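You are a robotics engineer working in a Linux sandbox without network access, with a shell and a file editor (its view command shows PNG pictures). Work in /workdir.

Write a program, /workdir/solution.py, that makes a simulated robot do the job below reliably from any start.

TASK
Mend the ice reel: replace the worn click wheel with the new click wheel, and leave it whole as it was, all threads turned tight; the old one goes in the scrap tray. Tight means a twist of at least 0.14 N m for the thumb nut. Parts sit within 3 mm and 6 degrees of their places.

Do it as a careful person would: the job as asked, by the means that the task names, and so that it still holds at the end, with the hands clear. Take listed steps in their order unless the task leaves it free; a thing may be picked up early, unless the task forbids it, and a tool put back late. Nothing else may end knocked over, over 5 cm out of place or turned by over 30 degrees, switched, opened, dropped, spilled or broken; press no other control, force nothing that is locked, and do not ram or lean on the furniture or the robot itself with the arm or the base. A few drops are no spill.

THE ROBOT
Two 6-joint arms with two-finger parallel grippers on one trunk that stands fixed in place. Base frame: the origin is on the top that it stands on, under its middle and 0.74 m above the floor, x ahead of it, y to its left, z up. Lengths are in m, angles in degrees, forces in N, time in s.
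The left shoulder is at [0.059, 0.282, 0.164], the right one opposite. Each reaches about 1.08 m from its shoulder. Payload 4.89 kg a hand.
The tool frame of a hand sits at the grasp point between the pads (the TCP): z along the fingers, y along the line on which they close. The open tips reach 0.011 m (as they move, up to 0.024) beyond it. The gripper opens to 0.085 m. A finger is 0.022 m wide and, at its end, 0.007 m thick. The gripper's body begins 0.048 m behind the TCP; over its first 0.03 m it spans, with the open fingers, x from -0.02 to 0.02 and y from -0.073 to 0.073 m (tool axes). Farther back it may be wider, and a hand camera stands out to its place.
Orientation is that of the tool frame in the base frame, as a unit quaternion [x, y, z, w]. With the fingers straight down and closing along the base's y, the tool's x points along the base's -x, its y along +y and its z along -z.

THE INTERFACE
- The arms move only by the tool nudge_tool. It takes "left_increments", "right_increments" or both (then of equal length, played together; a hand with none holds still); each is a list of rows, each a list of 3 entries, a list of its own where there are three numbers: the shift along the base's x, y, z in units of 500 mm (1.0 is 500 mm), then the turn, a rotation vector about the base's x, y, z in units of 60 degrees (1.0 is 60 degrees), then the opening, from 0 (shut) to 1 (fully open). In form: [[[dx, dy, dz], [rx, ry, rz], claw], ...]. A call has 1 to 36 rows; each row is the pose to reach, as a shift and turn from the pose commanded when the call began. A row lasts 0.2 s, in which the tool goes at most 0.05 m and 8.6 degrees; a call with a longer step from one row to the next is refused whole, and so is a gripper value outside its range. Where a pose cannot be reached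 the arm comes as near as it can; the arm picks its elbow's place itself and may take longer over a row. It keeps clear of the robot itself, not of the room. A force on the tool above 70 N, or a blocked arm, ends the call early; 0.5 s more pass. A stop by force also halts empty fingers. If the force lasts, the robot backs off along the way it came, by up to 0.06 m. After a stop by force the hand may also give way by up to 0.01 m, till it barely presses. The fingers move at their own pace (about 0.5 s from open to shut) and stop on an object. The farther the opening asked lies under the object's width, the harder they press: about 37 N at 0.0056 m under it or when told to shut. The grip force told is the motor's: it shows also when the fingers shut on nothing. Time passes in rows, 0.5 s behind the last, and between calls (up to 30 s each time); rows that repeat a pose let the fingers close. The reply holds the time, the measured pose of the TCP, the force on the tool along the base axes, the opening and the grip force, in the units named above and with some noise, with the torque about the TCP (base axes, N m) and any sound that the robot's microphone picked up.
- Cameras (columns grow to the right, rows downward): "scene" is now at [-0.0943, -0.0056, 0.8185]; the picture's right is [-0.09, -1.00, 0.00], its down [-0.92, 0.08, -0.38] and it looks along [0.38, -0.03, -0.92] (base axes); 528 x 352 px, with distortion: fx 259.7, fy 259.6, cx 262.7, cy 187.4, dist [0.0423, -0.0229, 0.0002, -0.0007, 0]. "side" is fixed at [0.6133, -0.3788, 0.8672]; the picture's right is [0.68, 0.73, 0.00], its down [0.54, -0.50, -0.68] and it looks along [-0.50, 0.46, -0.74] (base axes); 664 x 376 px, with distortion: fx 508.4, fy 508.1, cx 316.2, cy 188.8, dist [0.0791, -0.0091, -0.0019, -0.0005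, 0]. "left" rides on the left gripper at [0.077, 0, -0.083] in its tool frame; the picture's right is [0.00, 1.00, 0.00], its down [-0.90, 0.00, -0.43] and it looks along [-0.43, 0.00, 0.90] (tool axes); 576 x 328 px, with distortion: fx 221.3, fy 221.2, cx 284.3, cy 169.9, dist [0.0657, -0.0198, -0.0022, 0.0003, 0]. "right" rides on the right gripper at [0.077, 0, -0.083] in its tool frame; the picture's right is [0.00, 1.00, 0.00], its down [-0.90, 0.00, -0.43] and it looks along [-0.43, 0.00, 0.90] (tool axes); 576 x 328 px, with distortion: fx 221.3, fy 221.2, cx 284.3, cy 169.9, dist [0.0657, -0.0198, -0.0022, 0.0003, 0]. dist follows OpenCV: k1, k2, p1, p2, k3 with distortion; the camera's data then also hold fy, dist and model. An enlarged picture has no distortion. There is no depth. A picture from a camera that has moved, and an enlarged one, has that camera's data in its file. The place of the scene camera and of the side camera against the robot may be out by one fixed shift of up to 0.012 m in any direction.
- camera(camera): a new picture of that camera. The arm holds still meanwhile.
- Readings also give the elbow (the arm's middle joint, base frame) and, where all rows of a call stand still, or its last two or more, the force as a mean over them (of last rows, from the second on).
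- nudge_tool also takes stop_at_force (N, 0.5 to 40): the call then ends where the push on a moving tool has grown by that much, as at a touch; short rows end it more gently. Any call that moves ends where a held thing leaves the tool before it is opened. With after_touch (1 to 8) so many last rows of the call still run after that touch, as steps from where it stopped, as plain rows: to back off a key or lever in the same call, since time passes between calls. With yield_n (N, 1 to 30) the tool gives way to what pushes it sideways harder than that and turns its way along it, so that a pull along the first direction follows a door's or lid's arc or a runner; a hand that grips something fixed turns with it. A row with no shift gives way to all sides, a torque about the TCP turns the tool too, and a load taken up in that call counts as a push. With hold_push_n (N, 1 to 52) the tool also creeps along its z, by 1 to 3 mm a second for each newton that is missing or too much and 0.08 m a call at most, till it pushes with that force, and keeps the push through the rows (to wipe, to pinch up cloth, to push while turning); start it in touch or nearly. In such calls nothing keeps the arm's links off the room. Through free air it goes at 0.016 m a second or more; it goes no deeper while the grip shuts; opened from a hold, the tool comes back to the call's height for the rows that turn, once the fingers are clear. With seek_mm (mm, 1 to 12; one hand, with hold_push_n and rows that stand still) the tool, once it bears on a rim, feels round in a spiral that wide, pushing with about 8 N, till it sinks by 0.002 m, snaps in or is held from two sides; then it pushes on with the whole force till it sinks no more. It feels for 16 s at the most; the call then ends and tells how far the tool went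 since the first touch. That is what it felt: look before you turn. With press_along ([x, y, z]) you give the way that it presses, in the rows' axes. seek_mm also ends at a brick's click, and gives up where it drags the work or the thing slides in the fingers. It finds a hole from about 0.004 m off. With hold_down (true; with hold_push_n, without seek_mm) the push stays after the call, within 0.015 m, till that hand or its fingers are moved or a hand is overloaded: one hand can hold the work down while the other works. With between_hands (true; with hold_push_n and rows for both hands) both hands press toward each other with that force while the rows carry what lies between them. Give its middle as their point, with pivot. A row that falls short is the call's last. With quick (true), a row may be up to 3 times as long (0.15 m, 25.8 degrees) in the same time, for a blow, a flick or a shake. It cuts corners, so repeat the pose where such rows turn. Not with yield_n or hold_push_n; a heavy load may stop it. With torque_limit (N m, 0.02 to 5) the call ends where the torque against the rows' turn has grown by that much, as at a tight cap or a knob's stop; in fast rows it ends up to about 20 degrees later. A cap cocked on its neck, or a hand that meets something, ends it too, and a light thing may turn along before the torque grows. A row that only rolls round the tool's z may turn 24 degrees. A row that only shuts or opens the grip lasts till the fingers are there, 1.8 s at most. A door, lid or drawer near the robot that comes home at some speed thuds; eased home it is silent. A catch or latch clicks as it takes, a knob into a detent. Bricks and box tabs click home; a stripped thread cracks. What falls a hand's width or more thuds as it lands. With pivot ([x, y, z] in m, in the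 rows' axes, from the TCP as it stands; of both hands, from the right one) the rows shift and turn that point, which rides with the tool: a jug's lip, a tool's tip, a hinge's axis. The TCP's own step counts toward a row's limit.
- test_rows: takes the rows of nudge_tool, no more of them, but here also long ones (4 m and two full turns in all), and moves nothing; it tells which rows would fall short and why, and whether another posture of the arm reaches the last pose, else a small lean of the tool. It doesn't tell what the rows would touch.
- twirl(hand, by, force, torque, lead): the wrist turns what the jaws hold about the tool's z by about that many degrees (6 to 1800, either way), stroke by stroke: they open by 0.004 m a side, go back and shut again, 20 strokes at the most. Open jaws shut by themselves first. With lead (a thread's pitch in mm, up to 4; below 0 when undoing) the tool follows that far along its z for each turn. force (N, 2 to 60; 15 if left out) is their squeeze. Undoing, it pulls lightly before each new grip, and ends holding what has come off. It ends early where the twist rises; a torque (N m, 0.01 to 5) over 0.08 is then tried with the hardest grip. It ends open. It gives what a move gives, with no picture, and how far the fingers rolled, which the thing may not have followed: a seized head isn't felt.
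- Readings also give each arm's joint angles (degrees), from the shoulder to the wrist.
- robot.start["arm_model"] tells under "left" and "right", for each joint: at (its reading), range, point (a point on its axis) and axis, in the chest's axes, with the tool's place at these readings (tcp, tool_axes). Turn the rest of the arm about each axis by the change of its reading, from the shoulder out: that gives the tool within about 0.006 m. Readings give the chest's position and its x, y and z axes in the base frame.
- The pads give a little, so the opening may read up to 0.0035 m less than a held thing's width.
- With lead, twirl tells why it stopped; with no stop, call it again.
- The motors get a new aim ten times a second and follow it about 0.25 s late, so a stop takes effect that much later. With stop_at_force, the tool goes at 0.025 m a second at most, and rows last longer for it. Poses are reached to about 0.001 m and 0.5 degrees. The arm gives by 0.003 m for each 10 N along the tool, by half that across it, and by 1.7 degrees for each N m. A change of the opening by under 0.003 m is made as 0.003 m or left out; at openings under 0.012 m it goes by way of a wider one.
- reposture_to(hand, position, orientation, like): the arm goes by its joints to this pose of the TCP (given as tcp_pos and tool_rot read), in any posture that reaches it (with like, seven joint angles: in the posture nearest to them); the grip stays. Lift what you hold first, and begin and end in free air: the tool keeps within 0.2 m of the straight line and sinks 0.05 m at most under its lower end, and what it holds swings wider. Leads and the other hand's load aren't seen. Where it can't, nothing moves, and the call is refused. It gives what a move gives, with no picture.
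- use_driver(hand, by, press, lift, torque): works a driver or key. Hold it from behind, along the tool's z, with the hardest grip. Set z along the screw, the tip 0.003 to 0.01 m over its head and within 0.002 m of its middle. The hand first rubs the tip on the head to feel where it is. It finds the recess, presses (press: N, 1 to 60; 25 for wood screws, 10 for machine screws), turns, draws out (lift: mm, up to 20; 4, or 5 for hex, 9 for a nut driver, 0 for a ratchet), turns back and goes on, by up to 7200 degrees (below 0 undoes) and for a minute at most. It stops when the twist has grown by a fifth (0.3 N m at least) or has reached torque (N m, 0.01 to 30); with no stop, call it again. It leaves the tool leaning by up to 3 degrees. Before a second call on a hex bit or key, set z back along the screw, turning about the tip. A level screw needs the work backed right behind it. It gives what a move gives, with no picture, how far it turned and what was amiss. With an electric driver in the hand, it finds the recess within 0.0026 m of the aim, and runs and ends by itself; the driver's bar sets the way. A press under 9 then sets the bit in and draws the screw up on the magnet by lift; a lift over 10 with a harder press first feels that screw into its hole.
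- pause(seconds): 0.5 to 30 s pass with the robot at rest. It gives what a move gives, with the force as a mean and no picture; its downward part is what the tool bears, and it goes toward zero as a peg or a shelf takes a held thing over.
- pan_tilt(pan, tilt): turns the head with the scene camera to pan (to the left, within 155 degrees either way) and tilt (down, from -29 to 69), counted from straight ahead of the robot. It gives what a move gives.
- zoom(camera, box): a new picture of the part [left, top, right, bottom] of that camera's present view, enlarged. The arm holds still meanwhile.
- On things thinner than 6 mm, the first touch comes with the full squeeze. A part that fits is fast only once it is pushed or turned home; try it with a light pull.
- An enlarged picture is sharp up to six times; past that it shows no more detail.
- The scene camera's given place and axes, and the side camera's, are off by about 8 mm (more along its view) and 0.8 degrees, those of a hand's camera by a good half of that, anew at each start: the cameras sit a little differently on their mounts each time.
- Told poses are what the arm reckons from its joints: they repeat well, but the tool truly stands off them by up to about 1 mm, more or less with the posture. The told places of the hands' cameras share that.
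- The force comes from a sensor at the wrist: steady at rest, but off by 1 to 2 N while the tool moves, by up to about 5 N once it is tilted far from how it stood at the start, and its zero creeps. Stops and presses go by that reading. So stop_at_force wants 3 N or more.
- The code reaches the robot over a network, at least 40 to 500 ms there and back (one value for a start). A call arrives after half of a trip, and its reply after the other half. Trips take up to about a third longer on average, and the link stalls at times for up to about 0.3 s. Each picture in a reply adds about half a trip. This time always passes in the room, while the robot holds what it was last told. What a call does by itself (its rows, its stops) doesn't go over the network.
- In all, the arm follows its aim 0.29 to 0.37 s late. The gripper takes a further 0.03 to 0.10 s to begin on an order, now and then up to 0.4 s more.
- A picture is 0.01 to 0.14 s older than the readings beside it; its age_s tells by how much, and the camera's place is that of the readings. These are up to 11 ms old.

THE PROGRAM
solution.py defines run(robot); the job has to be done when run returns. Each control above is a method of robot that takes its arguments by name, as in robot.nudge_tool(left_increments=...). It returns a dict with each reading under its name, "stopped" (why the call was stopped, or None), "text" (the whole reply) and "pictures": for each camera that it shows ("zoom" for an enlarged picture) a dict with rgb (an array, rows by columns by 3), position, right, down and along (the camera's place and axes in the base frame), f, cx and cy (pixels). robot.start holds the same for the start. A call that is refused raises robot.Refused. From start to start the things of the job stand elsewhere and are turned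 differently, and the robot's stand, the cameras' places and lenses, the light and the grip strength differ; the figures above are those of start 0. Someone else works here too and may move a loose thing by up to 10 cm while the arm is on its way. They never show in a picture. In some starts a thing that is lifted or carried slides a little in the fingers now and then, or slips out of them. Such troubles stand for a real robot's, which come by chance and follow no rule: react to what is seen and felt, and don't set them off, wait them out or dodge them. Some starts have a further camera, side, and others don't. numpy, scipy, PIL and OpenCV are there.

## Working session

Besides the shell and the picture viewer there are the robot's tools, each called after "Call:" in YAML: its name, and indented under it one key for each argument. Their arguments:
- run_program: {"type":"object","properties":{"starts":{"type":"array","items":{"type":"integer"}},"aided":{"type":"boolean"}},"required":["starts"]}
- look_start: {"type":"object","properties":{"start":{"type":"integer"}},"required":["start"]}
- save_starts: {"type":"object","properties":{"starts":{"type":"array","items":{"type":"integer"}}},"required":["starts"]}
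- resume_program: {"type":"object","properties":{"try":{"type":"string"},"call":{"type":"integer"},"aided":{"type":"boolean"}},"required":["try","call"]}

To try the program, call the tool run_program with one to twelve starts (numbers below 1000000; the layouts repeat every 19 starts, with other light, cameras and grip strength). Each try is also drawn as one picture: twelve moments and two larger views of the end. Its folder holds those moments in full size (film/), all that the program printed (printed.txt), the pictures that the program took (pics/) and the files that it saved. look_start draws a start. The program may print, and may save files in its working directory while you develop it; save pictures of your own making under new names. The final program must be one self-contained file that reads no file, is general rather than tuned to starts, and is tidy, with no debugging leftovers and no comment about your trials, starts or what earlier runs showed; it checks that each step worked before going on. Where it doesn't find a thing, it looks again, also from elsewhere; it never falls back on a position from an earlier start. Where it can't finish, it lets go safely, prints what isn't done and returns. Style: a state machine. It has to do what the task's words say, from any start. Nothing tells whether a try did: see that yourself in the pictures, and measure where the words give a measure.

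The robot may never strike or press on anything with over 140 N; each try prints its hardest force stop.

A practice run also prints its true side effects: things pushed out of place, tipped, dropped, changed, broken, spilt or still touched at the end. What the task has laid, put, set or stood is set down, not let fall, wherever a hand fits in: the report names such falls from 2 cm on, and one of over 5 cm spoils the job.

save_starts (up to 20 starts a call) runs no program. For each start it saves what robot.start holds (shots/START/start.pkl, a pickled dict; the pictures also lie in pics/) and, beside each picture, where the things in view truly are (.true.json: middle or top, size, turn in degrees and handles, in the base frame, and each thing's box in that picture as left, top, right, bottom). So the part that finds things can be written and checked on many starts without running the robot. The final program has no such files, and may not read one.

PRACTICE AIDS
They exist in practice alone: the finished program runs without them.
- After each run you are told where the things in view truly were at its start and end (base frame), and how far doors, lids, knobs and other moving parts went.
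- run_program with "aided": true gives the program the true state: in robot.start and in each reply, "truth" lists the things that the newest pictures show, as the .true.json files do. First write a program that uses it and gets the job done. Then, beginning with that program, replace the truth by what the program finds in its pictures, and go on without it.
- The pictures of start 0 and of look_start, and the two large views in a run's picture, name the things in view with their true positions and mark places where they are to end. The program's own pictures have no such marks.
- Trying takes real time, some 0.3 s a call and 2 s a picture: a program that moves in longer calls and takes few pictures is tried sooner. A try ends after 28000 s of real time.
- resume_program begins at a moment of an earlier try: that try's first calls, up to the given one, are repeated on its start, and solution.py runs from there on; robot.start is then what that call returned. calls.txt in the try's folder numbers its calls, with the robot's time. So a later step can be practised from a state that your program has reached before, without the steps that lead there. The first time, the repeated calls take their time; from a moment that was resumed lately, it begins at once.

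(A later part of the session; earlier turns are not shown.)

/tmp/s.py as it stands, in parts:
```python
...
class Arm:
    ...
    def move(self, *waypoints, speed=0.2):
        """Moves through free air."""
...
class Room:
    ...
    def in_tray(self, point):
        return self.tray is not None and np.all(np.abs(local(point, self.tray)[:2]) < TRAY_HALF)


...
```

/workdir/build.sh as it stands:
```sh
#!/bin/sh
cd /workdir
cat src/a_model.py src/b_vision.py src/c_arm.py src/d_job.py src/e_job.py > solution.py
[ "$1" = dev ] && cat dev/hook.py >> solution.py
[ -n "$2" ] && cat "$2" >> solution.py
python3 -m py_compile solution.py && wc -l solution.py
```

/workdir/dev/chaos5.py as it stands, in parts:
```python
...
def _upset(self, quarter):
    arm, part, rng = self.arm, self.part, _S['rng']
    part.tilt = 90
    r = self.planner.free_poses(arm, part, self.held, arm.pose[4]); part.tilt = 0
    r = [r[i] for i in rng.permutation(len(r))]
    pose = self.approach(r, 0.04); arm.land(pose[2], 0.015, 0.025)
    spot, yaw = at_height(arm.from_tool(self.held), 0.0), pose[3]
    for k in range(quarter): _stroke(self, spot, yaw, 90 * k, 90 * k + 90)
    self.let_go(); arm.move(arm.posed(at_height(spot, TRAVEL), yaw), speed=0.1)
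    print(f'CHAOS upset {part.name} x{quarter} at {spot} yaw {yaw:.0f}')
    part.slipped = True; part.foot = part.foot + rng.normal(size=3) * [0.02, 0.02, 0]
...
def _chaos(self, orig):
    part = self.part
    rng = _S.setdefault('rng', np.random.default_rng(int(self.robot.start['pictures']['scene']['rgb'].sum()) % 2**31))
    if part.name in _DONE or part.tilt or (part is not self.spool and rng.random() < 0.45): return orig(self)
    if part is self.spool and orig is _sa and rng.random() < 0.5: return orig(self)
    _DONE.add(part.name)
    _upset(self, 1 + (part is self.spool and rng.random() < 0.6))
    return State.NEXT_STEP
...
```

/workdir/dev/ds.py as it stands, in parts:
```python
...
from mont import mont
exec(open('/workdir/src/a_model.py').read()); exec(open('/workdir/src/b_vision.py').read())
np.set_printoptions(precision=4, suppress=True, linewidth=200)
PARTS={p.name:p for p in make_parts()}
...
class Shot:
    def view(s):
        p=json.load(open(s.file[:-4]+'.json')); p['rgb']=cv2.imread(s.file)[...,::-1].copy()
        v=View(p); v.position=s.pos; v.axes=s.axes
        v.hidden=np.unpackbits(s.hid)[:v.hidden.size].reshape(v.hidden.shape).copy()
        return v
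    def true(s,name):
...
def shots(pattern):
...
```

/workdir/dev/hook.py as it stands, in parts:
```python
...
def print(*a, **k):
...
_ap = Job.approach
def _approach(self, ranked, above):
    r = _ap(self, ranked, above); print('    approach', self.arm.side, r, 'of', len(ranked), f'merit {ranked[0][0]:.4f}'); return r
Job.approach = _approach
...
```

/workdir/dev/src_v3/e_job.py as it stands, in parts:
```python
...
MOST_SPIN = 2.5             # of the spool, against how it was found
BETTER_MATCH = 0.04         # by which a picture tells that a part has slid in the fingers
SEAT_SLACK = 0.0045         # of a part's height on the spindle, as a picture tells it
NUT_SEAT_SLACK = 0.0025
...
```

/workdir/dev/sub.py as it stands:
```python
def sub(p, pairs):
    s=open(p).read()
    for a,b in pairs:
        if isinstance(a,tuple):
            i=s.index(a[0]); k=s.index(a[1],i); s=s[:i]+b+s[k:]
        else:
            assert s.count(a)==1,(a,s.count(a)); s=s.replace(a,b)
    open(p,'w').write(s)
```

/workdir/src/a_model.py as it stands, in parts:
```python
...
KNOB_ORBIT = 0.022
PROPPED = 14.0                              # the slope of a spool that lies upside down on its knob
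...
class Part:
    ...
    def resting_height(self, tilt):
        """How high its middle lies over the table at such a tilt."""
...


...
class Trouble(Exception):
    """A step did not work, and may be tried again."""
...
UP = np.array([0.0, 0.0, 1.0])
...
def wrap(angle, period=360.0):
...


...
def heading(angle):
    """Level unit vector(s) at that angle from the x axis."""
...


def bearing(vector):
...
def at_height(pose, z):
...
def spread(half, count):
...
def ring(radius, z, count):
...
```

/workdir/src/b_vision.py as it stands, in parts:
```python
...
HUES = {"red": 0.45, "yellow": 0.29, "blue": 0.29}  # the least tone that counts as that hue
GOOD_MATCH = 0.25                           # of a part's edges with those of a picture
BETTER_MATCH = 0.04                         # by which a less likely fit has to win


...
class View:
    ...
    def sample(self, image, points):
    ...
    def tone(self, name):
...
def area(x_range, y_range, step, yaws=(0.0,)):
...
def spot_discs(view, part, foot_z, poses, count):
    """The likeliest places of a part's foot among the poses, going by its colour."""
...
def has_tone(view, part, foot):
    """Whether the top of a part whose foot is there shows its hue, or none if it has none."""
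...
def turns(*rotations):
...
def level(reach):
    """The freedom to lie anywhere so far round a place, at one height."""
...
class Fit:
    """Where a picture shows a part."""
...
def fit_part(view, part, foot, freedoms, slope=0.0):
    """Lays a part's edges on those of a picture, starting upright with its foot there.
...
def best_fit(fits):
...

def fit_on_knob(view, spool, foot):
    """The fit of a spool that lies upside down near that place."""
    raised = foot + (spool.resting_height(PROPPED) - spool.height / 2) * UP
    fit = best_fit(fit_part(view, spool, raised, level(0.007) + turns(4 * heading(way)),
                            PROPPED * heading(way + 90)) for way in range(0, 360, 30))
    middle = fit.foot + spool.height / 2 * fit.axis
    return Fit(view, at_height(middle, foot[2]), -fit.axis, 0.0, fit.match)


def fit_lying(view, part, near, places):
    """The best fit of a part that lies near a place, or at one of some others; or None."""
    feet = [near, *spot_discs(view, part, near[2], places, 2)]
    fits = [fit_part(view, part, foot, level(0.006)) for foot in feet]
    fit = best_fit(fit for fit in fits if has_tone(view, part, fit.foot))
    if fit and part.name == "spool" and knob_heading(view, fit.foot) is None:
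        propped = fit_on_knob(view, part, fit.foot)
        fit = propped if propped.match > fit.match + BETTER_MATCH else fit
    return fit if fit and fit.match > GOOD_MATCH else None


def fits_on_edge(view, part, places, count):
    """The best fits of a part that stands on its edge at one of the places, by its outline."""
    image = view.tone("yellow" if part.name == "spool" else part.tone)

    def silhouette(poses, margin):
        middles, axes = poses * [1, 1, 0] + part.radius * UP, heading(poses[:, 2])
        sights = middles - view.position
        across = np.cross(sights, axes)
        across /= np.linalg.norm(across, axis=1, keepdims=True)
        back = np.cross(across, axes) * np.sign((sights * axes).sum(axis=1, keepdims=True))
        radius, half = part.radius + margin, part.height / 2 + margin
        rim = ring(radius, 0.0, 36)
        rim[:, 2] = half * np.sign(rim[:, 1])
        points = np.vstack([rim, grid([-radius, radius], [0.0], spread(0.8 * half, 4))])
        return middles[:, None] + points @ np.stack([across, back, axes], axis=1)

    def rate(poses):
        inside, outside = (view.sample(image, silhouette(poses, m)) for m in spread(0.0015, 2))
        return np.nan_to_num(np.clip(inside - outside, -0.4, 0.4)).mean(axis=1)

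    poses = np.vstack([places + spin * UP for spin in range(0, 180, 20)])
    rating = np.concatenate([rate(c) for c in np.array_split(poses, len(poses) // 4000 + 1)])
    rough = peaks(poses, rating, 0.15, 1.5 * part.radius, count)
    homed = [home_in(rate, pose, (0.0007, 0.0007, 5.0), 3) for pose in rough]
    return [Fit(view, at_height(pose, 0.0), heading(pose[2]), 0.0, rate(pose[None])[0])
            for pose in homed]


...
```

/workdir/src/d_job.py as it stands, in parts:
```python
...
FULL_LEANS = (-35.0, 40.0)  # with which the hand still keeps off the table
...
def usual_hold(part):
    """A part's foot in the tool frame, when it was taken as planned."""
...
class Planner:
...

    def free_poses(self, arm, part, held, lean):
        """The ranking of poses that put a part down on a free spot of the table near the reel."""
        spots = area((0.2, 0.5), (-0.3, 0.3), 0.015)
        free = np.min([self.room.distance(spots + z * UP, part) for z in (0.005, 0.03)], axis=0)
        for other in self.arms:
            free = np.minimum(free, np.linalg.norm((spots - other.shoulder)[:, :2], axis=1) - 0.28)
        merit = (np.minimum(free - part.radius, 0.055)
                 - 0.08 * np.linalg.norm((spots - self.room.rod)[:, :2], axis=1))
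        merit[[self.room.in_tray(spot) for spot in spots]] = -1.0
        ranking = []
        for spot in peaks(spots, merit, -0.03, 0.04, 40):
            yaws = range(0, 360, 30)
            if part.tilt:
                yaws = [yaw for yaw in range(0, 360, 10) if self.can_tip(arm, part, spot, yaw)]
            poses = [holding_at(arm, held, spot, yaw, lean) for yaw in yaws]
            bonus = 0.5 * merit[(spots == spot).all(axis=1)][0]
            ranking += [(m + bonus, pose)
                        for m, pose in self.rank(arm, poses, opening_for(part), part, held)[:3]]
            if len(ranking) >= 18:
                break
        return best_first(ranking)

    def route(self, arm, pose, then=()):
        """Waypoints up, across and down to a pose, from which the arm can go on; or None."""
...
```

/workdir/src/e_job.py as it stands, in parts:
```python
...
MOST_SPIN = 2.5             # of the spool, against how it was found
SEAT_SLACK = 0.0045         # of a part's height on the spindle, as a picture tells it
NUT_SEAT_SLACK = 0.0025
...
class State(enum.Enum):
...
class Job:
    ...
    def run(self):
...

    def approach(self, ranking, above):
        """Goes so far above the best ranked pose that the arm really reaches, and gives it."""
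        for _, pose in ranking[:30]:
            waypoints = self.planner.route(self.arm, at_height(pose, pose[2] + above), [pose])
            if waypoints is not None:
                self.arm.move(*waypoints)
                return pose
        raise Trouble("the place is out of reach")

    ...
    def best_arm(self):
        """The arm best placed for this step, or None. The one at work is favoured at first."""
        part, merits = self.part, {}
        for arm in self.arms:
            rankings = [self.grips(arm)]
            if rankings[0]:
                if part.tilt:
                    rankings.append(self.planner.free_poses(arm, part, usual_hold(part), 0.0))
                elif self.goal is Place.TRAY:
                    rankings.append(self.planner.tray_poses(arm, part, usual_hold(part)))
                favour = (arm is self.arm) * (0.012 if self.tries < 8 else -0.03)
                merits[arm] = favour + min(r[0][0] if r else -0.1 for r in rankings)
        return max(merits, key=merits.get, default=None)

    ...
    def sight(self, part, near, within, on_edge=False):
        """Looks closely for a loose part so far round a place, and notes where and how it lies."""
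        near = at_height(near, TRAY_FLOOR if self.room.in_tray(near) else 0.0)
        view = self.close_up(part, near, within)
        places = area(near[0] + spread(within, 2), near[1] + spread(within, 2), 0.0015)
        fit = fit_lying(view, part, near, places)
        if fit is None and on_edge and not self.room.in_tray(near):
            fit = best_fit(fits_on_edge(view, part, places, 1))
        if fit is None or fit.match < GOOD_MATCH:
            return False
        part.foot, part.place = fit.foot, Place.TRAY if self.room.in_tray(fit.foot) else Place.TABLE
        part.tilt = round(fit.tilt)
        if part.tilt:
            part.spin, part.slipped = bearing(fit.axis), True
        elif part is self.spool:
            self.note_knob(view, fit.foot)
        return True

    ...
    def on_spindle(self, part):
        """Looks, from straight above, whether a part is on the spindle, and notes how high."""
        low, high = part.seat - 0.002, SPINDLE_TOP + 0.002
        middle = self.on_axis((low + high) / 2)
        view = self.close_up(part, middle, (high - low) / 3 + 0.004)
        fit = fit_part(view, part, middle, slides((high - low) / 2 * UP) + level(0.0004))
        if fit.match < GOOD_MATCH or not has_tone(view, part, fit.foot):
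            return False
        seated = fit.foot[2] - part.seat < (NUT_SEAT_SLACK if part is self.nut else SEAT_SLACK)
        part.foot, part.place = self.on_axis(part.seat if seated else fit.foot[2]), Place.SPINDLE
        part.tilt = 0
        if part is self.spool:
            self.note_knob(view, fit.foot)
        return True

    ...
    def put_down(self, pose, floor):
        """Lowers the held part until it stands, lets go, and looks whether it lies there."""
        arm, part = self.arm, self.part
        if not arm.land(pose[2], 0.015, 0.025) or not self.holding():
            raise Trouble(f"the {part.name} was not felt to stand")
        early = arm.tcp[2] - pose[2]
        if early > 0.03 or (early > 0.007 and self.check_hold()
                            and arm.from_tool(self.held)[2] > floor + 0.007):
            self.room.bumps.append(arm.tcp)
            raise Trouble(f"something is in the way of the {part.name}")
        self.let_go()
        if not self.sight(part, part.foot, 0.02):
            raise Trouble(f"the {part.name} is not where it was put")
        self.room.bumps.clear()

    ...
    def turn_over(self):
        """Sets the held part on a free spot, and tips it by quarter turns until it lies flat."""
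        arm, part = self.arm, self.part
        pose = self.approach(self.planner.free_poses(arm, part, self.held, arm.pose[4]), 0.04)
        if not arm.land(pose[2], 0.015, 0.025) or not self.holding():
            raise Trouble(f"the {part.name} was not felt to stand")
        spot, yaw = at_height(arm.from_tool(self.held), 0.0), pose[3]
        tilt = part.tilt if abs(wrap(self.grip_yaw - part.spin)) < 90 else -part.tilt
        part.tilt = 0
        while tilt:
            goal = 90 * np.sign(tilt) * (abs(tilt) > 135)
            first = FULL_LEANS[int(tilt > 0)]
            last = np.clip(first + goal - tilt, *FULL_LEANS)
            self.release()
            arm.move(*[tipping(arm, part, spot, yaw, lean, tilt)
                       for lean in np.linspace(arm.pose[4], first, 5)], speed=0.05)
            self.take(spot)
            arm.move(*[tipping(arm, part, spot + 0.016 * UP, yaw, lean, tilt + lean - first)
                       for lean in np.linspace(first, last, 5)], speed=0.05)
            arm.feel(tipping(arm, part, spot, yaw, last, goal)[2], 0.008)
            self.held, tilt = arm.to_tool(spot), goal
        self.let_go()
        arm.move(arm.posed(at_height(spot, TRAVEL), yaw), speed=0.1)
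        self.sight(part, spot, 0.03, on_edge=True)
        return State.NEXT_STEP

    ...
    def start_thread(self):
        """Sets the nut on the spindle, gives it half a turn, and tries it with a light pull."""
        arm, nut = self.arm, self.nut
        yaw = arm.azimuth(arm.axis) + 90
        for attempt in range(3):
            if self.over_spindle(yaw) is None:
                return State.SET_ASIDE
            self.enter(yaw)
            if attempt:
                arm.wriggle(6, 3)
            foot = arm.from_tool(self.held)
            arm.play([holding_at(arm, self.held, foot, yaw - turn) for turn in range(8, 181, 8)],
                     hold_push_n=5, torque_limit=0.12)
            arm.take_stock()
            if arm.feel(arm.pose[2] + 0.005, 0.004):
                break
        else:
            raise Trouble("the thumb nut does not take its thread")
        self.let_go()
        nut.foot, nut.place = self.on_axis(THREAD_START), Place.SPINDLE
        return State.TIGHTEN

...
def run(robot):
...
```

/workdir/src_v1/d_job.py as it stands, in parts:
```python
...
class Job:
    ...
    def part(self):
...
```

```bash
cd /workdir && python3 - <<'E'
import sys; sys.path.insert(0,'dev')
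from sub import sub
sub('src/b_vision.py',[(('def fit_on_knob(','def fits_on_edge('),'''def fit_on_knob(view, spool, foot):
    """The fit of a spool near that place that lies upside down, with no knob showing; or None."""
    raised = foot + (spool.resting_height(PROPPED) - spool.height / 2) * UP
    fit = best_fit(fit_part(view, spool, raised, level(0.012) + turns(4 * heading(way)),
                            PROPPED * heading(way + 90)) for way in range(0, 360, 30))
    orbit = ring(KNOB_ORBIT, 0.0, 72)
    orbit += fit.foot + np.outer(spool.height - orbit @ fit.axis, fit.axis)
    black = view.sample(view.tone("black"), orbit[None])
    if not (fit.match > SURE_MATCH and np.nanmax(black) < np.nanmedian(black) + 0.5):
        return None
    middle = fit.foot + spool.height / 2 * fit.axis
    return Fit(view, at_height(middle, foot[2]), -fit.axis, 0.0, fit.match)


def fit_lying(view, part, near, places):
    """The best fit of a part that lies near a place, or at one of some others; or None."""
    feet = [near, *spot_discs(view, part, near[2], places, 2)]
    fits = [fit_part(view, part, foot, level(0.006)) for foot in feet]
    fit = best_fit(fit for fit in fits if has_tone(view, part, fit.foot))
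    if fit and part.name == "spool" and fit.match < 2 * GOOD_MATCH:
        fit = fit_on_knob(view, part, fit.foot) or fit
    return fit if fit and fit.match > GOOD_MATCH else None


'''),
("np.nan_to_num(np.clip(inside - outside, -0.4, 0.4))","np.nan_to_num(np.tanh(inside - outside))"),
("""GOOD_MATCH = 0.25                           # of a part's edges with those of a picture
BETTER_MATCH = 0.04                         # by which a less likely fit has to win
""","""GOOD_MATCH = 0.25                           # of a part's edges with those of a picture
SURE_MATCH = 0.36                           # ... that a part lying otherwise does not reach
""")])
sub('src/d_job.py',[('''    def free_poses(self, arm, part, held, lean):
        """The ranking of poses that put a part down on a free spot of the table near the reel."""''','''    def free_poses(self, arm, part, held, lean, to_tip=False):
        """The ranking of poses that put a part down on a free spot of the table near the reel."""'''),
("""            if part.tilt:
                yaws = [yaw""","""            if to_tip:
                yaws = [yaw""")])
sub('src/e_job.py',[("SEAT_SLACK = 0.0045 ","BETTER_MATCH = 0.04         # by which a picture tells that a part has slid in the fingers\nSEAT_SLACK = 0.0045 "),
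("""        if fit is None and on_edge and not self.room.in_tray(near):
            fit = best_fit(fits_on_edge(view, part, places, 1))
""","""        doubtful = on_edge if fit is None else part.slipped and fit.match < SURE_MATCH
        if doubtful and not self.room.in_tray(near):
            fit = best_fit(fits_on_edge(view, part, places, 1)) or fit
"""),
("self.planner.free_poses(arm, part, usual_hold(part), 0.0))","self.planner.free_poses(arm, part, usual_hold(part), 0, True))"),
("""        pose = self.approach(self.planner.free_poses(arm, part, self.held, arm.pose[4]), 0.04)
""","""        ranking = self.planner.free_poses(arm, part, self.held, arm.pose[4], to_tip=True)
        pose = self.approach(ranking, 0.04)
"""),
("if not self.sight(part, part.foot, 0.02):","if not self.sight(part, part.foot, 0.02, part.slipped):"),
("""        part.tilt = 0
        while tilt:""","""        part.tilt, part.slipped = 0, True
        while tilt:"""),
("""        else:
            raise Trouble("the thumb nut does not take its thread")
""","""        else:
            if self.tries < 3:
                raise Trouble("the thumb nut does not take its thread")
            print("The thumb nut does not take its thread, and is tried the other way up.")
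            nut.tilt = 180
            return State.TURN_OVER
""")])
E
cat > dev/t34.py <<'E'
import sys, time, multiprocessing as mp, collections; sys.path.insert(0,'dev')
from ds import *
J=[]
for s in shots('0[12]*'):
    if not s.zoom or s.run.startswith(('011','025')): continue
    k=[c for c in s.calls if c['fn']=='spot_discs']
    if k and k[0]['a'][0]=='spool':
        t=s.true('spool')
        if (t and t[2] not in(0,None)) or '6102' in s.run or s.n%3==0: J.append((s,[c for c in s.calls if c['fn']=='fit_part'][0]['a'][1]))
def one(i):
    s,near=J[i]; v=s.view(); p=PARTS['spool']; w=0.006 if s.state in('locate','survey') else 0.025; t0=time.time()
    f=fit_lying(v,p,near,area(near[0]+spread(w,2),near[1]+spread(w,2),0.0015)); t=s.true('spool')
    there=t is None or np.linalg.norm(t[0][:2]-near[:2])<0.03
    return ('?' if not t else round(t[2]/10)*10 if there else 'away'),f and round(f.tilt/10)*10,f.match if f else 0,abs(wrap(bearing(f.axis)-t[1])) if f and t and f.tilt>100 else 0,time.time()-t0
with mp.Pool(2) as P: R=P.map(one,range(len(J)),3)
G=collections.defaultdict(list)
for r in R: G[r[:2]].append(r[2:])
for k,a in G.items(): a=np.array(a); print(k,len(a),'match',np.percentile(a[:,0],[0,10,50,100]).round(2),'ang',np.percentile(a[:,1],[50,90,100]).round(0),'t',a[:,2].max().round(1))
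F=collections.defaultdict(list)
for s in shots('0[12]*'):
    if s.run.startswith(('011','025')) or not s.zoom or not any(c['fn']=='spot_discs' for c in s.calls): continue
    c=[c for c in s.calls if c['fn']=='fit_part' and c['a'][0]!='crank knob']
    if not c: continue
    name=c[0]['a'][0]; t=s.true(name); b=max(c[:3],key=lambda c:c['r'][3])['r']
    if t and t[2] in (0,180) and np.linalg.norm(t[0][:2]-b[0][:2])<0.004: F[name].append(b[3])
for k,a in F.items(): print(k,len(a),np.sort(a)[:12].round(2))
E
OMP_NUM_THREADS=1 OPENBLAS_NUM_THREADS=1 python3 dev/t34.py 2>&1 | grep -vi warn | tail -30
```

```text
(0, 0) 20 match [0.6  0.62 0.67 0.72] ang [0. 0. 0.] t 0.2
(20, 0) 6 match [0.26 0.27 0.28 0.33] ang [0. 0. 0.] t 3.0
(170, 170) 47 match [0.59 0.63 0.69 0.74] ang [ 8. 15. 16.] t 2.9
(20, None) 2 match [0. 0. 0. 0.] ang [0. 0. 0.] t 2.2
('away', None) 76 match [0. 0. 0. 0.] ang [0. 0. 0.] t 3.1
(90, None) 28 match [0. 0. 0. 0.] ang [0. 0. 0.] t 3.3
(90, 0) 2 match [0.25 0.25 0.25 0.26] ang [0. 0. 0.] t 3.1
('?', 0) 2 match [0.71 0.71 0.72 0.72] ang [0. 0. 0.] t 0.1
('?', 170) 17 match [0.59 0.65 0.69 0.72] ang [0. 0. 0.] t 2.4
('?', None) 2 match [0. 0. 0. 0.] ang [0. 0. 0.] t 0.1
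new click wheel 209 [0.25 0.43 0.46 0.46 0.46 0.47 0.47 0.47 0.48 0.48 0.49 0.49]
thumb nut 173 [0.29 0.3  0.31 0.31 0.31 0.32 0.33 0.33 0.33 0.34 0.34 0.35]
drag collar 179 [0.18 0.4  0.42 0.43 0.43 0.44 0.44 0.44 0.45 0.45 0.46 0.46]
spool 158 [0.51 0.54 0.54 0.55 0.55 0.56 0.58 0.59 0.6  0.6  0.6  0.61]
worn click wheel 163 [0.38 0.38 0.41 0.41 0.41 0.41 0.42 0.42 0.42 0.42 0.42 0.42]
```

```bash
cd /workdir && ls -l --time-style=full-iso runs/026_*/printed.txt | cut -c30-; grep -h "== end" runs/026_*/dev.txt; python3 - <<'E'
import sys; sys.path.insert(0,'dev')
from sub import sub
sub('src/b_vision.py',[("SURE_MATCH = 0.36                           # ... that a part lying otherwise does not reach\n","CLEAR_MATCH = 0.5                           # ... and of the spool's, where its slope is right\n"),
("fit.match > SURE_MATCH and","fit.match > CLEAR_MATCH and"),("fit.match < 2 * GOOD_MATCH:","fit.match < CLEAR_MATCH:")])
sub('src/e_job.py',[("""        doubtful = on_edge if fit is None else part.slipped and fit.match < SURE_MATCH
        if doubtful and not self.room.in_tray(near):
            fit = best_fit(fits_on_edge(view, part, places, 1)) or fit
""","""        if fit is None and on_edge and not self.room.in_tray(near):
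            fit = best_fit(fits_on_edge(view, part, places, 1))
""")])
sub('dev/chaos5.py',[("""    part.tilt = 90
    r = self.planner.free_poses(arm, part, self.held, arm.pose[4]); part.tilt = 0
""","""    r = self.planner.free_poses(arm, part, self.held, arm.pose[4], True)
""")])
E
ls dev/chaos*; cat dev/chaos2.py | head -50; grep -B12 -A3 "set_aside: a move ended early" runs/026_start6103/dev.txt | cut -c1-200 | tail -14; grep -B6 -A1 "set_aside: a move ended early" runs/026_start6104/dev.txt | cut -c1-200
```

```text
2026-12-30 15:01:29.829979823 +0000 runs/026_start6100/printed.txt
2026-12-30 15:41:54.453870936 +0000 runs/026_start6101/printed.txt
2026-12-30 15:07:58.917962350 +0000 runs/026_start6102/printed.txt
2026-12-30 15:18:53.879557679 +0000 runs/026_start6103/printed.txt
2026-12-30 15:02:46.661976373 +0000 runs/026_start6104/printed.txt
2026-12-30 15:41:25.253872248 +0000 runs/026_start6105/printed.txt
== end real 1365 pictures 168
== end real 3801 pictures 277
== end real 1766 pictures 310
== end real 2407 pictures 500
== end real 1452 pictures 231
== end real 3772 pictures 274
dev/chaos.py
dev/chaos2.py
dev/chaos3.py
dev/chaos4.py
dev/chaos5.py
# practice only: leave set-aside parts in awkward places
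_sa = Job.set_aside
_DONE = set()
def _set_aside(self):
    part, arm, room, P = self.part, self.arm, self.room, self.planner
    rng = _S.setdefault('rng', np.random.default_rng(int(self.robot.start['pictures']['scene']['rgb'].sum()) % 2**31))
    if part.name in _DONE or part not in (self.nut, self.collar): return _sa(self)
    _DONE.add(part.name)
    def at(lx, ly): return placed(np.array([[lx, ly, 0.]]), room.rod)[0, 0]
    if part is self.nut:      # under the blank
        for _ in range(40):
            foot = at(rng.uniform(0.13, 0.21), rng.uniform(-0.012, 0.012))
            if room.distance(foot + ring(part.radius, 0.003, 24), part, True).min() < 0.004: continue
            g = P.grips(arm, part, foot)
            if not g: continue
            pose = g[0][1]; shift = P.way_out(arm, pose, part, foot)
            pose = holding_at(arm, self.held, foot, pose[3]); out = shifted(pose, shift * (1 + 0.004 / np.linalg.norm(shift)))
            self.approach([(0, out)], 0.04); arm.feel(out[2] + 0.002, 0.02); arm.move(at_height(pose, pose[2] + 0.002), speed=0.03)
            arm.feel(pose[2] - 0.01, 0.005); self.let_go(); ok = self.sight(part, part.foot, 0.02)
            print(f'CHAOS nut under blank {local(foot, room.rod)[:2]} seen {ok} true {_true(part.name)}')
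            return State.NEXT_STEP
        return _sa(self)
    t0 = _tm.time()
    while _tm.time() - t0 < 60:
        foot = at(rng.uniform(-0.1, 0.13), rng.uniform(-0.06, 0.06))
        if not 0.001 < room.distance(foot + ring(part.radius, 0.003, 24), part).min() < 0.004: continue
        if any(P.grips(a, part, foot, LEANS) for a in self.arms): continue
        keep = part.foot; part.foot = foot; plan = P.drag(arm, part); part.foot = keep
        if plan is None: continue
        pose, shift = plan
        r = P.rank(arm, [holding_at(arm, self.held, foot + shift, y) for y in range(0, 360, 30)], opening_for(part), part, self.held)
        if not r: continue
        self.put_down(self.approach(r, 0.04), 0.0)
        arm.set_opening(0.0); p = shifted(pose, part.foot - foot); self.approach([(0, p)], 0.03)
        arm.feel(p[2] - 0.005, 0.01); arm.play(arm.steps([shifted(arm.pose, foot - part.foot)], 0.004, 8.0), hold_push_n=6)
        arm.take_stock(); arm.rise(0.12); arm.set_opening(FULL_OPENING); ok = self.sight(part, foot, 0.04)
        print(f'CHAOS collar cornered {local(foot, room.rod)[:2]} aim {foot} seen {ok} true {_true(part.name)}')
        return State.NEXT_STEP
    print('CHAOS no corner')
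    return _sa(self)
Job.set_aside = _set_aside
    has_tone #242 spool True
    fit_part #242 crank knob mid [ 0.2297 -0.002   0.0801] tilt 0.0 spin 0.0 m 0.34 true None
    knob_heading #242 -91.73668800527169 true ([0.23, 0.02, 0.069], -90.0, 0)
      1008.1 nudge_tool {'stop_at_force': 5.0} p [0.2302, 0.0195, 0.0724] F [0.0, -1.2, -0.1] Tz -0.01 w 0.0697 : 
== 1010.1 lift spool [left] real 1006
      1013.2 nudge_tool {'stop_at_force': 30.0} p [0.2299, 0.0198, 0.1177] F [0.2, -0.7, -0.4] Tz -0.04 w 0.0576 : 
    approach left [  0.3651   0.2396   0.0204 -70.       0.    ] of 20 merit 0.0271
      1022.5 nudge_tool {'stop_at_force': 7.0} p [0.3649, 0.2389, 0.0241] F [0.1, -0.8, -0.3] Tz -0.02 w 0.0576 : 
      1024.5 nudge_tool {'stop_at_force': 5.0} p [0.3652, 0.2389, 0.0205] F [0.3, -0.8, 0.2] Tz -0.02 w 0.0576 : stopped in row 7 (left hand): touch
      1029.0 nudge_tool {} p [0.3631, 0.2442, 0.0264] F [0.5, -3.1, -0.5] Tz 0.0 w 0.0691 : left hand out of reach, approached as far as the arm can: row 9 (row 9: the arm would meet the robot's body;
set_aside: a move ended early (the arm fell short)
== 1029.0 recover spool [left] real 1031
== 1032.6 locate spool [left] real 1033
    fit_part #243 spool mid [0.2297 0.0204 0.0801] tilt 0.0 spin 0.0 m 0.11 true ([0.365, 0.239, 0.017], -115.0, 0)
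== 314.4 lift thumb nut [left] real 256
      315.2 nudge_tool {'stop_at_force': 30.0} p [0.28, -0.13, 0.1249] F [0.6, -0.1, -0.3] Tz 0.01 w 0.0264 : 
    approach left [  0.2748   0.1201   0.0271 -20.      -0.408 ] of 18 merit 0.0350
      325.0 nudge_tool {'stop_at_force': 7.0} p [0.2749, 0.12, 0.0313] F [0.9, 0.4, 0.6] Tz 0.03 w 0.0264 : 
      327.1 nudge_tool {'stop_at_force': 5.0} p [0.2751, 0.1198, 0.026] F [1.0, 0.2, 0.6] Tz 0.0 w 0.0264 : stopped in row 7 (left hand): touch
      331.4 nudge_tool {} p [0.2663, 0.1229, 0.0301] F [2.1, -1.0, -0.3] Tz -0.01 w 0.0388 : left hand out of reach, approached as far as the arm can: row 9 (row 9: the arm would meet the robot's body
set_aside: a move ended early (the arm fell short)
== 331.4 recover thumb nut [left] real 275
```

```bash
cd /workdir && python3 - <<'E'
import sys; sys.path.insert(0,'dev')
from sub import sub
sub('src/e_job.py',[(("    def approach(self, ranking, above):","            if waypoints is not None:\n                self.arm.move(*waypoints)\n                return pose"),'''    def approach(self, ranking, above, leans=()):
        """Goes so far above the best ranked pose that the arm really reaches, and gives it.

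        The arm also has to reach that pose with each of the leans.
        """
        for _, pose in ranking[:30]:
            then = [pose, *(np.append(pose[:4], lean) for lean in leans)]
            waypoints = self.planner.route(self.arm, at_height(pose, pose[2] + above), then)
'''),("pose = self.approach(ranking, 0.04)\n","pose = self.approach(ranking, 0.04, FULL_LEANS)\n")])
sub('dev/hook.py',[("def _approach(self, ranked, above):\n    r = _ap(self, ranked, above)","def _approach(self, ranked, above, *a):\n    r = _ap(self, ranked, above, *a)")])
sub('dev/chaos5.py',[("self.approach(r, 0.04);","self.approach(r, 0.04, FULL_LEANS);"),
("(part is not self.spool and rng.random() < 0.45)","(part is not self.spool and rng.random() < (0.5 if part is self.nut else 0.9))"),
("1 + (part is self.spool and rng.random() < 0.6)","1 + (part in (self.spool, self.nut) and rng.random() < (0.85 if part is self.spool else 0.6))")])
E
./build.sh dev dev/chaos5.py
```

```text
1997 solution.py
```

Call:
run_program:
  starts: [6100,6102,6104,6107,6109,6111,6113,6116]
  aided: true

```text
start 6100: the program ran to its end; ended at 702 s after 358 calls; force stops 0; side effects: none; picture: runs/027_start6100/film.png
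truly, at the start (base frame, m): new click wheel middle [0.354, -0.392, 0.005], turned -69.0 degrees; reel spool middle [0.23, -0.08, 0.069], turned -90.0 degrees; drag collar middle [0.23, -0.08, 0.079], turned -90.0 degrees; thumb nut middle [0.23, -0.08, 0.093], turned -90.0 degrees; scrap tray top [0.241, -0.23, 0.004], turned 37.0 degrees; reel leaflet middle [0.551, -0.191, 0.133], turned -89.0 degrees; scrap tray middle [0.241, -0.23, 0.012], turned 37.0 degrees
truly, at the end (base frame, m): new click wheel middle [0.354, -0.392, 0.005], turned -69.0 degrees; reel spool middle [0.23, -0.08, 0.069], turned -90.0 degrees; drag collar middle [0.23, -0.08, 0.079], turned -90.0 degrees; thumb nut middle [0.361, -0.148, 0.013], turned -170.0 degrees; scrap tray top [0.241, -0.23, 0.004], turned 37.0 degrees; scrap tray middle [0.241, -0.23, 0.012], turned 37.0 degrees
truly, parts that move: lake window left casement turns from 0 (shut) to 60 (open) degrees: 0 at the start, 0 to 0 on the way, 0 at the end
CHAOS upset thumb nut x1 at [ 0.3654 -0.1503  0.    ] yaw -80
drag: the fingers can't get at the thumb nut
Not done: set the thumb nut aside; set the drag collar aside; set the spool aside; put the worn click wheel in

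start 6102: the program ran to its end; ended at 1151 s after 400 calls; force stops 0; side effects: none; picture: runs/027_start6102/film.png
truly, at the start (base frame, m): new click wheel middle [0.261, -0.237, 0.005], turned 33.0 degrees; reel spool middle [0.33, -0.03, 0.069], turned -90.0 degrees; drag collar middle [0.33, -0.03, 0.079], turned -90.0 degrees; thumb nut middle [0.33, -0.03, 0.093], turned -90.0 degrees; scrap tray top [0.32, -0.37, 0.004], turned -90.0 degrees; reel leaflet middle [0.595, -0.143, 0.133], turned -84.0 degrees; scrap tray middle [0.32, -0.37, 0.012], turned -90.0 degrees
truly, at the end (base frame, m): new click wheel middle [0.33, -0.03, 0.047], turned -17.0 degrees; reel spool middle [0.33, -0.03, 0.069], turned -100.0 degrees; drag collar middle [0.33, -0.03, 0.079], turned 124.0 degrees; thumb nut middle [0.33, -0.03, 0.093], turned 27.0 degrees; worn click wheel middle [0.321, -0.37, 0.009], turned -44.0 degrees; scrap tray top [0.32, -0.37, 0.004], turned -90.0 degrees
CHAOS upset thumb nut x2 at [ 0.2145 -0.105   0.    ] yaw -70
fit: a move ended early (stopped in row 20 (left hand): the held thing left the tool; the commanded pose is no
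start_thread: the thumb nut does not take its thread
The thumb nut does not take its thread, and is tried the other way up.
The reel is mended, and its thumb nut is tight with 0.21 N m.

start 6104: the program ran to its end; ended at 1891 s after 670 calls; force stops 0; side effects: none; picture: runs/027_start6104/film.png
truly, at the start (base frame, m): new click wheel middle [0.346, -0.246, 0.005], turned 142.0 degrees; reel spool middle [0.28, -0.13, 0.069], turned -90.0 degrees; drag collar middle [0.28, -0.13, 0.079], turned -90.0 degrees; thumb nut middle [0.28, -0.13, 0.093], turned -90.0 degrees; scrap tray top [0.27, -0.47, 0.004], turned -90.0 degrees; reel leaflet middle [0.507, -0.087, 0.133], turned -90.0 degrees; scrap tray middle [0.27, -0.47, 0.012], turned -90.0 degrees
truly, at the end (base frame, m): new click wheel middle [0.28, -0.13, 0.047], turned 135.0 degrees; reel spool middle [0.28, -0.13, 0.069], turned -67.0 degrees; drag collar middle [0.28, -0.13, 0.079], turned -31.0 degrees; thumb nut middle [0.28, -0.13, 0.093], turned 33.0 degrees; worn click wheel middle [0.269, -0.455, 0.009], turned -89.0 degrees; scrap tray top [0.27, -0.47, 0.004], turned -90.0 degrees; reel leaflet middle [0.507, -0.087, 0.133], turned -90.0 degrees
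CHAOS upset thumb nut x2 at [0.3351 0.1052 0.    ] yaw -70
CHAOS upset drag collar x1 at [0.4247 0.2104 0.    ] yaw 10
CHAOS upset new click wheel x1 at [0.3356 0.1955 0.    ] yaw 20
CHAOS upset spool x2 at [0.1999 0.0897 0.    ] yaw -120
turn_over: a move ended early (stopped in row 7 (left hand): the held thing left the tool; the commanded pose 
start_thread: the thumb nut does not take its thread
The thumb nut does not take its thread, and is tried the other way up.
The reel is mended, and its thumb nut is tight with 0.21 N m.

start 6107: the program ran to its end; ended at 1570 s after 644 calls; force stops 0; side effects: none; picture: runs/027_start6107/film.png
truly, at the start (base frame, m): new click wheel middle [0.372, -0.174, 0.005], turned -23.0 degrees; reel spool middle [0.28, 0.02, 0.069], turned -90.0 degrees; drag collar middle [0.28, 0.02, 0.079], turned -90.0 degrees; thumb nut middle [0.28, 0.02, 0.093], turned -90.0 degrees; scrap tray top [0.27, -0.32, 0.004], turned -90.0 degrees; reel leaflet middle [0.541, 0.049, 0.133], turned -98.0 degrees; tackle window right casement middle [0.869, -0.469, 0.648], turned to 0.0 degrees (shut 0.0, open 60.0)
truly, at the end (base frame, m): new click wheel middle [0.28, 0.02, 0.047], turned 8.0 degrees; reel spool middle [0.28, 0.02, 0.069], turned -92.0 degrees; drag collar middle [0.28, 0.02, 0.079], turned -117.0 degrees; thumb nut middle [0.28, 0.02, 0.093], turned 13.0 degrees; worn click wheel middle [0.274, -0.319, 0.009], turned -44.0 degrees; scrap tray top [0.27, -0.32, 0.004], turned -90.0 degrees; reel leaflet middle [0.541, 0.049, 0.133], turned -98.0 degrees
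truly, parts that move: tackle window right casement turns from 0 (shut) to 60 (open) degrees: 0 at the start, 0 to 0 on the way, 0 at the end; lake window left casement turns from 0 (shut) to 60 (open) degrees: 0 at the start, 0 to 0 on the way, 0 at the end
CHAOS upset thumb nut x1 at [0.365  0.2399 0.    ] yaw -90
CHAOS upset drag collar x1 at [0.3804 0.1351 0.    ] yaw -70
CHAOS upset spool x1 at [ 0.2003 -0.1051  0.    ] yaw -70
grasp: the fingers did not shut on the drag collar
The thumb nut does not take its thread, and is tried the other way up.
The reel is mended, and its thumb nut is tight with 0.21 N m.

start 6109: the program ran to its end; ended at 1144 s after 371 calls; force stops 0; side effects: none; picture: runs/027_start6109/film.png
truly, at the start (base frame, m): new click wheel middle [0.468, -0.088, 0.005], turned -36.0 degrees; reel spool middle [0.33, -0.08, 0.069], turned -90.0 degrees; drag collar middle [0.33, -0.08, 0.079], turned -90.0 degrees; thumb nut middle [0.33, -0.08, 0.093], turned -90.0 degrees; scrap tray top [0.397, -0.256, 0.004], turned -35.0 degrees; reel leaflet middle [0.626, -0.152, 0.133], turned -88.0 degrees; scrap tray middle [0.397, -0.256, 0.012], turned -35.0 degrees
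truly, at the end (base frame, m): new click wheel middle [0.33, -0.08, 0.047], turned -90.0 degrees; reel spool middle [0.33, -0.08, 0.069], turned -91.0 degrees; drag collar middle [0.33, -0.08, 0.079], turned 161.0 degrees; thumb nut middle [0.33, -0.08, 0.093], turned 64.0 degrees; worn click wheel middle [0.392, -0.257, 0.009], turned -170.0 degrees; scrap tray top [0.397, -0.256, 0.004], turned -35.0 degrees
CHAOS upset spool x2 at [0.3802 0.1798 0.    ] yaw -10
CHAOS upset thumb nut x2 at [ 0.2153 -0.0305  0.    ] yaw -70
The thumb nut does not take its thread, and is tried the other way up.
The reel is mended, and its thumb nut is tight with 0.24 N m.

start 6111: the program ran to its end; ended at 1138 s after 395 calls; force stops 0; side effects: none; picture: runs/027_start6111/film.png
truly, at the start (base frame, m): new click wheel middle [0.425, -0.028, 0.005], turned 109.0 degrees; reel spool middle [0.33, -0.03, 0.069], turned -90.0 degrees; drag collar middle [0.33, -0.03, 0.079], turned -90.0 degrees; thumb nut middle [0.33, -0.03, 0.093], turned -90.0 degrees; scrap tray top [0.422, -0.222, 0.004], turned -32.0 degrees; reel leaflet middle [0.664, -0.044, 0.133], turned -89.0 degrees; scrap tray middle [0.422, -0.222, 0.012], turned -32.0 degrees
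truly, at the end (base frame, m): new click wheel middle [0.33, -0.03, 0.047], turned 67.0 degrees; reel spool middle [0.33, -0.03, 0.069], turned -96.0 degrees; drag collar middle [0.33, -0.03, 0.079], turned -149.0 degrees; thumb nut middle [0.33, -0.03, 0.093], turned 28.0 degrees; worn click wheel middle [0.421, -0.223, 0.009], turned -167.0 degrees; scrap tray top [0.422, -0.222, 0.004], turned -32.0 degrees; reel leaflet middle [0.664, -0.044, 0.133], turned -89.0 degrees
set_aside: a move ended early (stopped in row 10 (left hand): the held thing left the tool; the commanded pose
CHAOS upset spool x2 at [0.3804 0.2403 0.    ] yaw 30
CHAOS upset thumb nut x2 at [ 0.2153 -0.0306  0.    ] yaw -60
The thumb nut does not take its thread, and is tried the other way up.
The reel is mended, and its thumb nut is tight with 0.22 N m.

start 6113: the program ran to its end; ended at 1297 s after 448 calls; force stops 0; side effects: none; picture: runs/027_start6113/film.png
truly, at the start (base frame, m): new click wheel middle [0.347, 0.002, 0.005], turned 149.0 degrees; reel spool middle [0.28, 0.02, 0.069], turned -90.0 degrees; drag collar middle [0.28, 0.02, 0.079], turned -90.0 degrees; thumb nut middle [0.28, 0.02, 0.093], turned -90.0 degrees; worn click wheel middle [0.28, 0.02, 0.047], turned -90.0 degrees; scrap tray top [0.27, -0.32, 0.004], turned -90.0 degrees; reel leaflet middle [0.534, 0.002, 0.133], turned -96.0 degrees; scrap tray middle [0.27, -0.32, 0.012], turned -90.0 degrees; tackle window right casement middle [0.869, -0.469, 0.648], turned to 0.0 degrees (shut 0.0, open 60.0)
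truly, at the end (base frame, m): new click wheel middle [0.28, 0.02, 0.047], turned 49.0 degrees; reel spool middle [0.28, 0.02, 0.069], turned -90.0 degrees; drag collar middle [0.28, 0.02, 0.079], turned -178.0 degrees; thumb nut middle [0.28, 0.02, 0.093], turned -13.0 degrees; worn click wheel middle [0.267, -0.315, 0.009], turned -75.0 degrees; scrap tray top [0.27, -0.32, 0.004], turned -90.0 degrees; reel leaflet middle [0.534, 0.002, 0.133], turned -96.0 degrees
truly, parts that move: tackle window right casement turns from 0 (shut) to 60 (open) degrees: 0 at the start, 0 to 0 on the way, 0 at the end
CHAOS upset thumb nut x1 at [0.3802 0.1649 0.    ] yaw -80
CHAOS upset spool x2 at [0.3947 0.2847 0.    ] yaw -80
The thumb nut does not take its thread, and is tried the other way up.
The reel is mended, and its thumb nut is tight with 0.24 N m.

start 6116: the program ran to its end; ended at 1232 s after 434 calls; force stops 0; side effects: none; picture: runs/027_start6116/film.png
truly, at the start (base frame, m): new click wheel middle [0.232, -0.131, 0.005], turned 70.0 degrees; reel spool middle [0.33, 0.02, 0.069], turned -90.0 degrees; drag collar middle [0.33, 0.02, 0.079], turned -90.0 degrees; thumb nut middle [0.33, 0.02, 0.093], turned -90.0 degrees; scrap tray top [0.32, -0.32, 0.004], turned -90.0 degrees; reel leaflet middle [0.623, -0.09, 0.133], turned -83.0 degrees; scrap tray middle [0.32, -0.32, 0.012], turned -90.0 degrees
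truly, at the end (base frame, m): new click wheel middle [0.33, 0.02, 0.047], turned 26.0 degrees; reel spool middle [0.33, 0.02, 0.069], turned -95.0 degrees; drag collar middle [0.33, 0.02, 0.079], turned 50.0 degrees; thumb nut middle [0.33, 0.02, 0.093], turned 57.0 degrees; worn click wheel middle [0.322, -0.319, 0.009], turned -45.0 degrees; scrap tray top [0.32, -0.32, 0.004], turned -90.0 degrees
CHAOS upset thumb nut x2 at [ 0.4401 -0.06    0.    ] yaw -90
CHAOS upset spool x2 at [ 0.44   -0.2104  0.    ] yaw -120
grasp: the fingers did not shut on the drag collar
start_thread: the thumb nut does not take its thread
The thumb nut does not take its thread, and is tried the other way up.
The reel is mended, and its thumb nut is tight with 0.21 N m.
```

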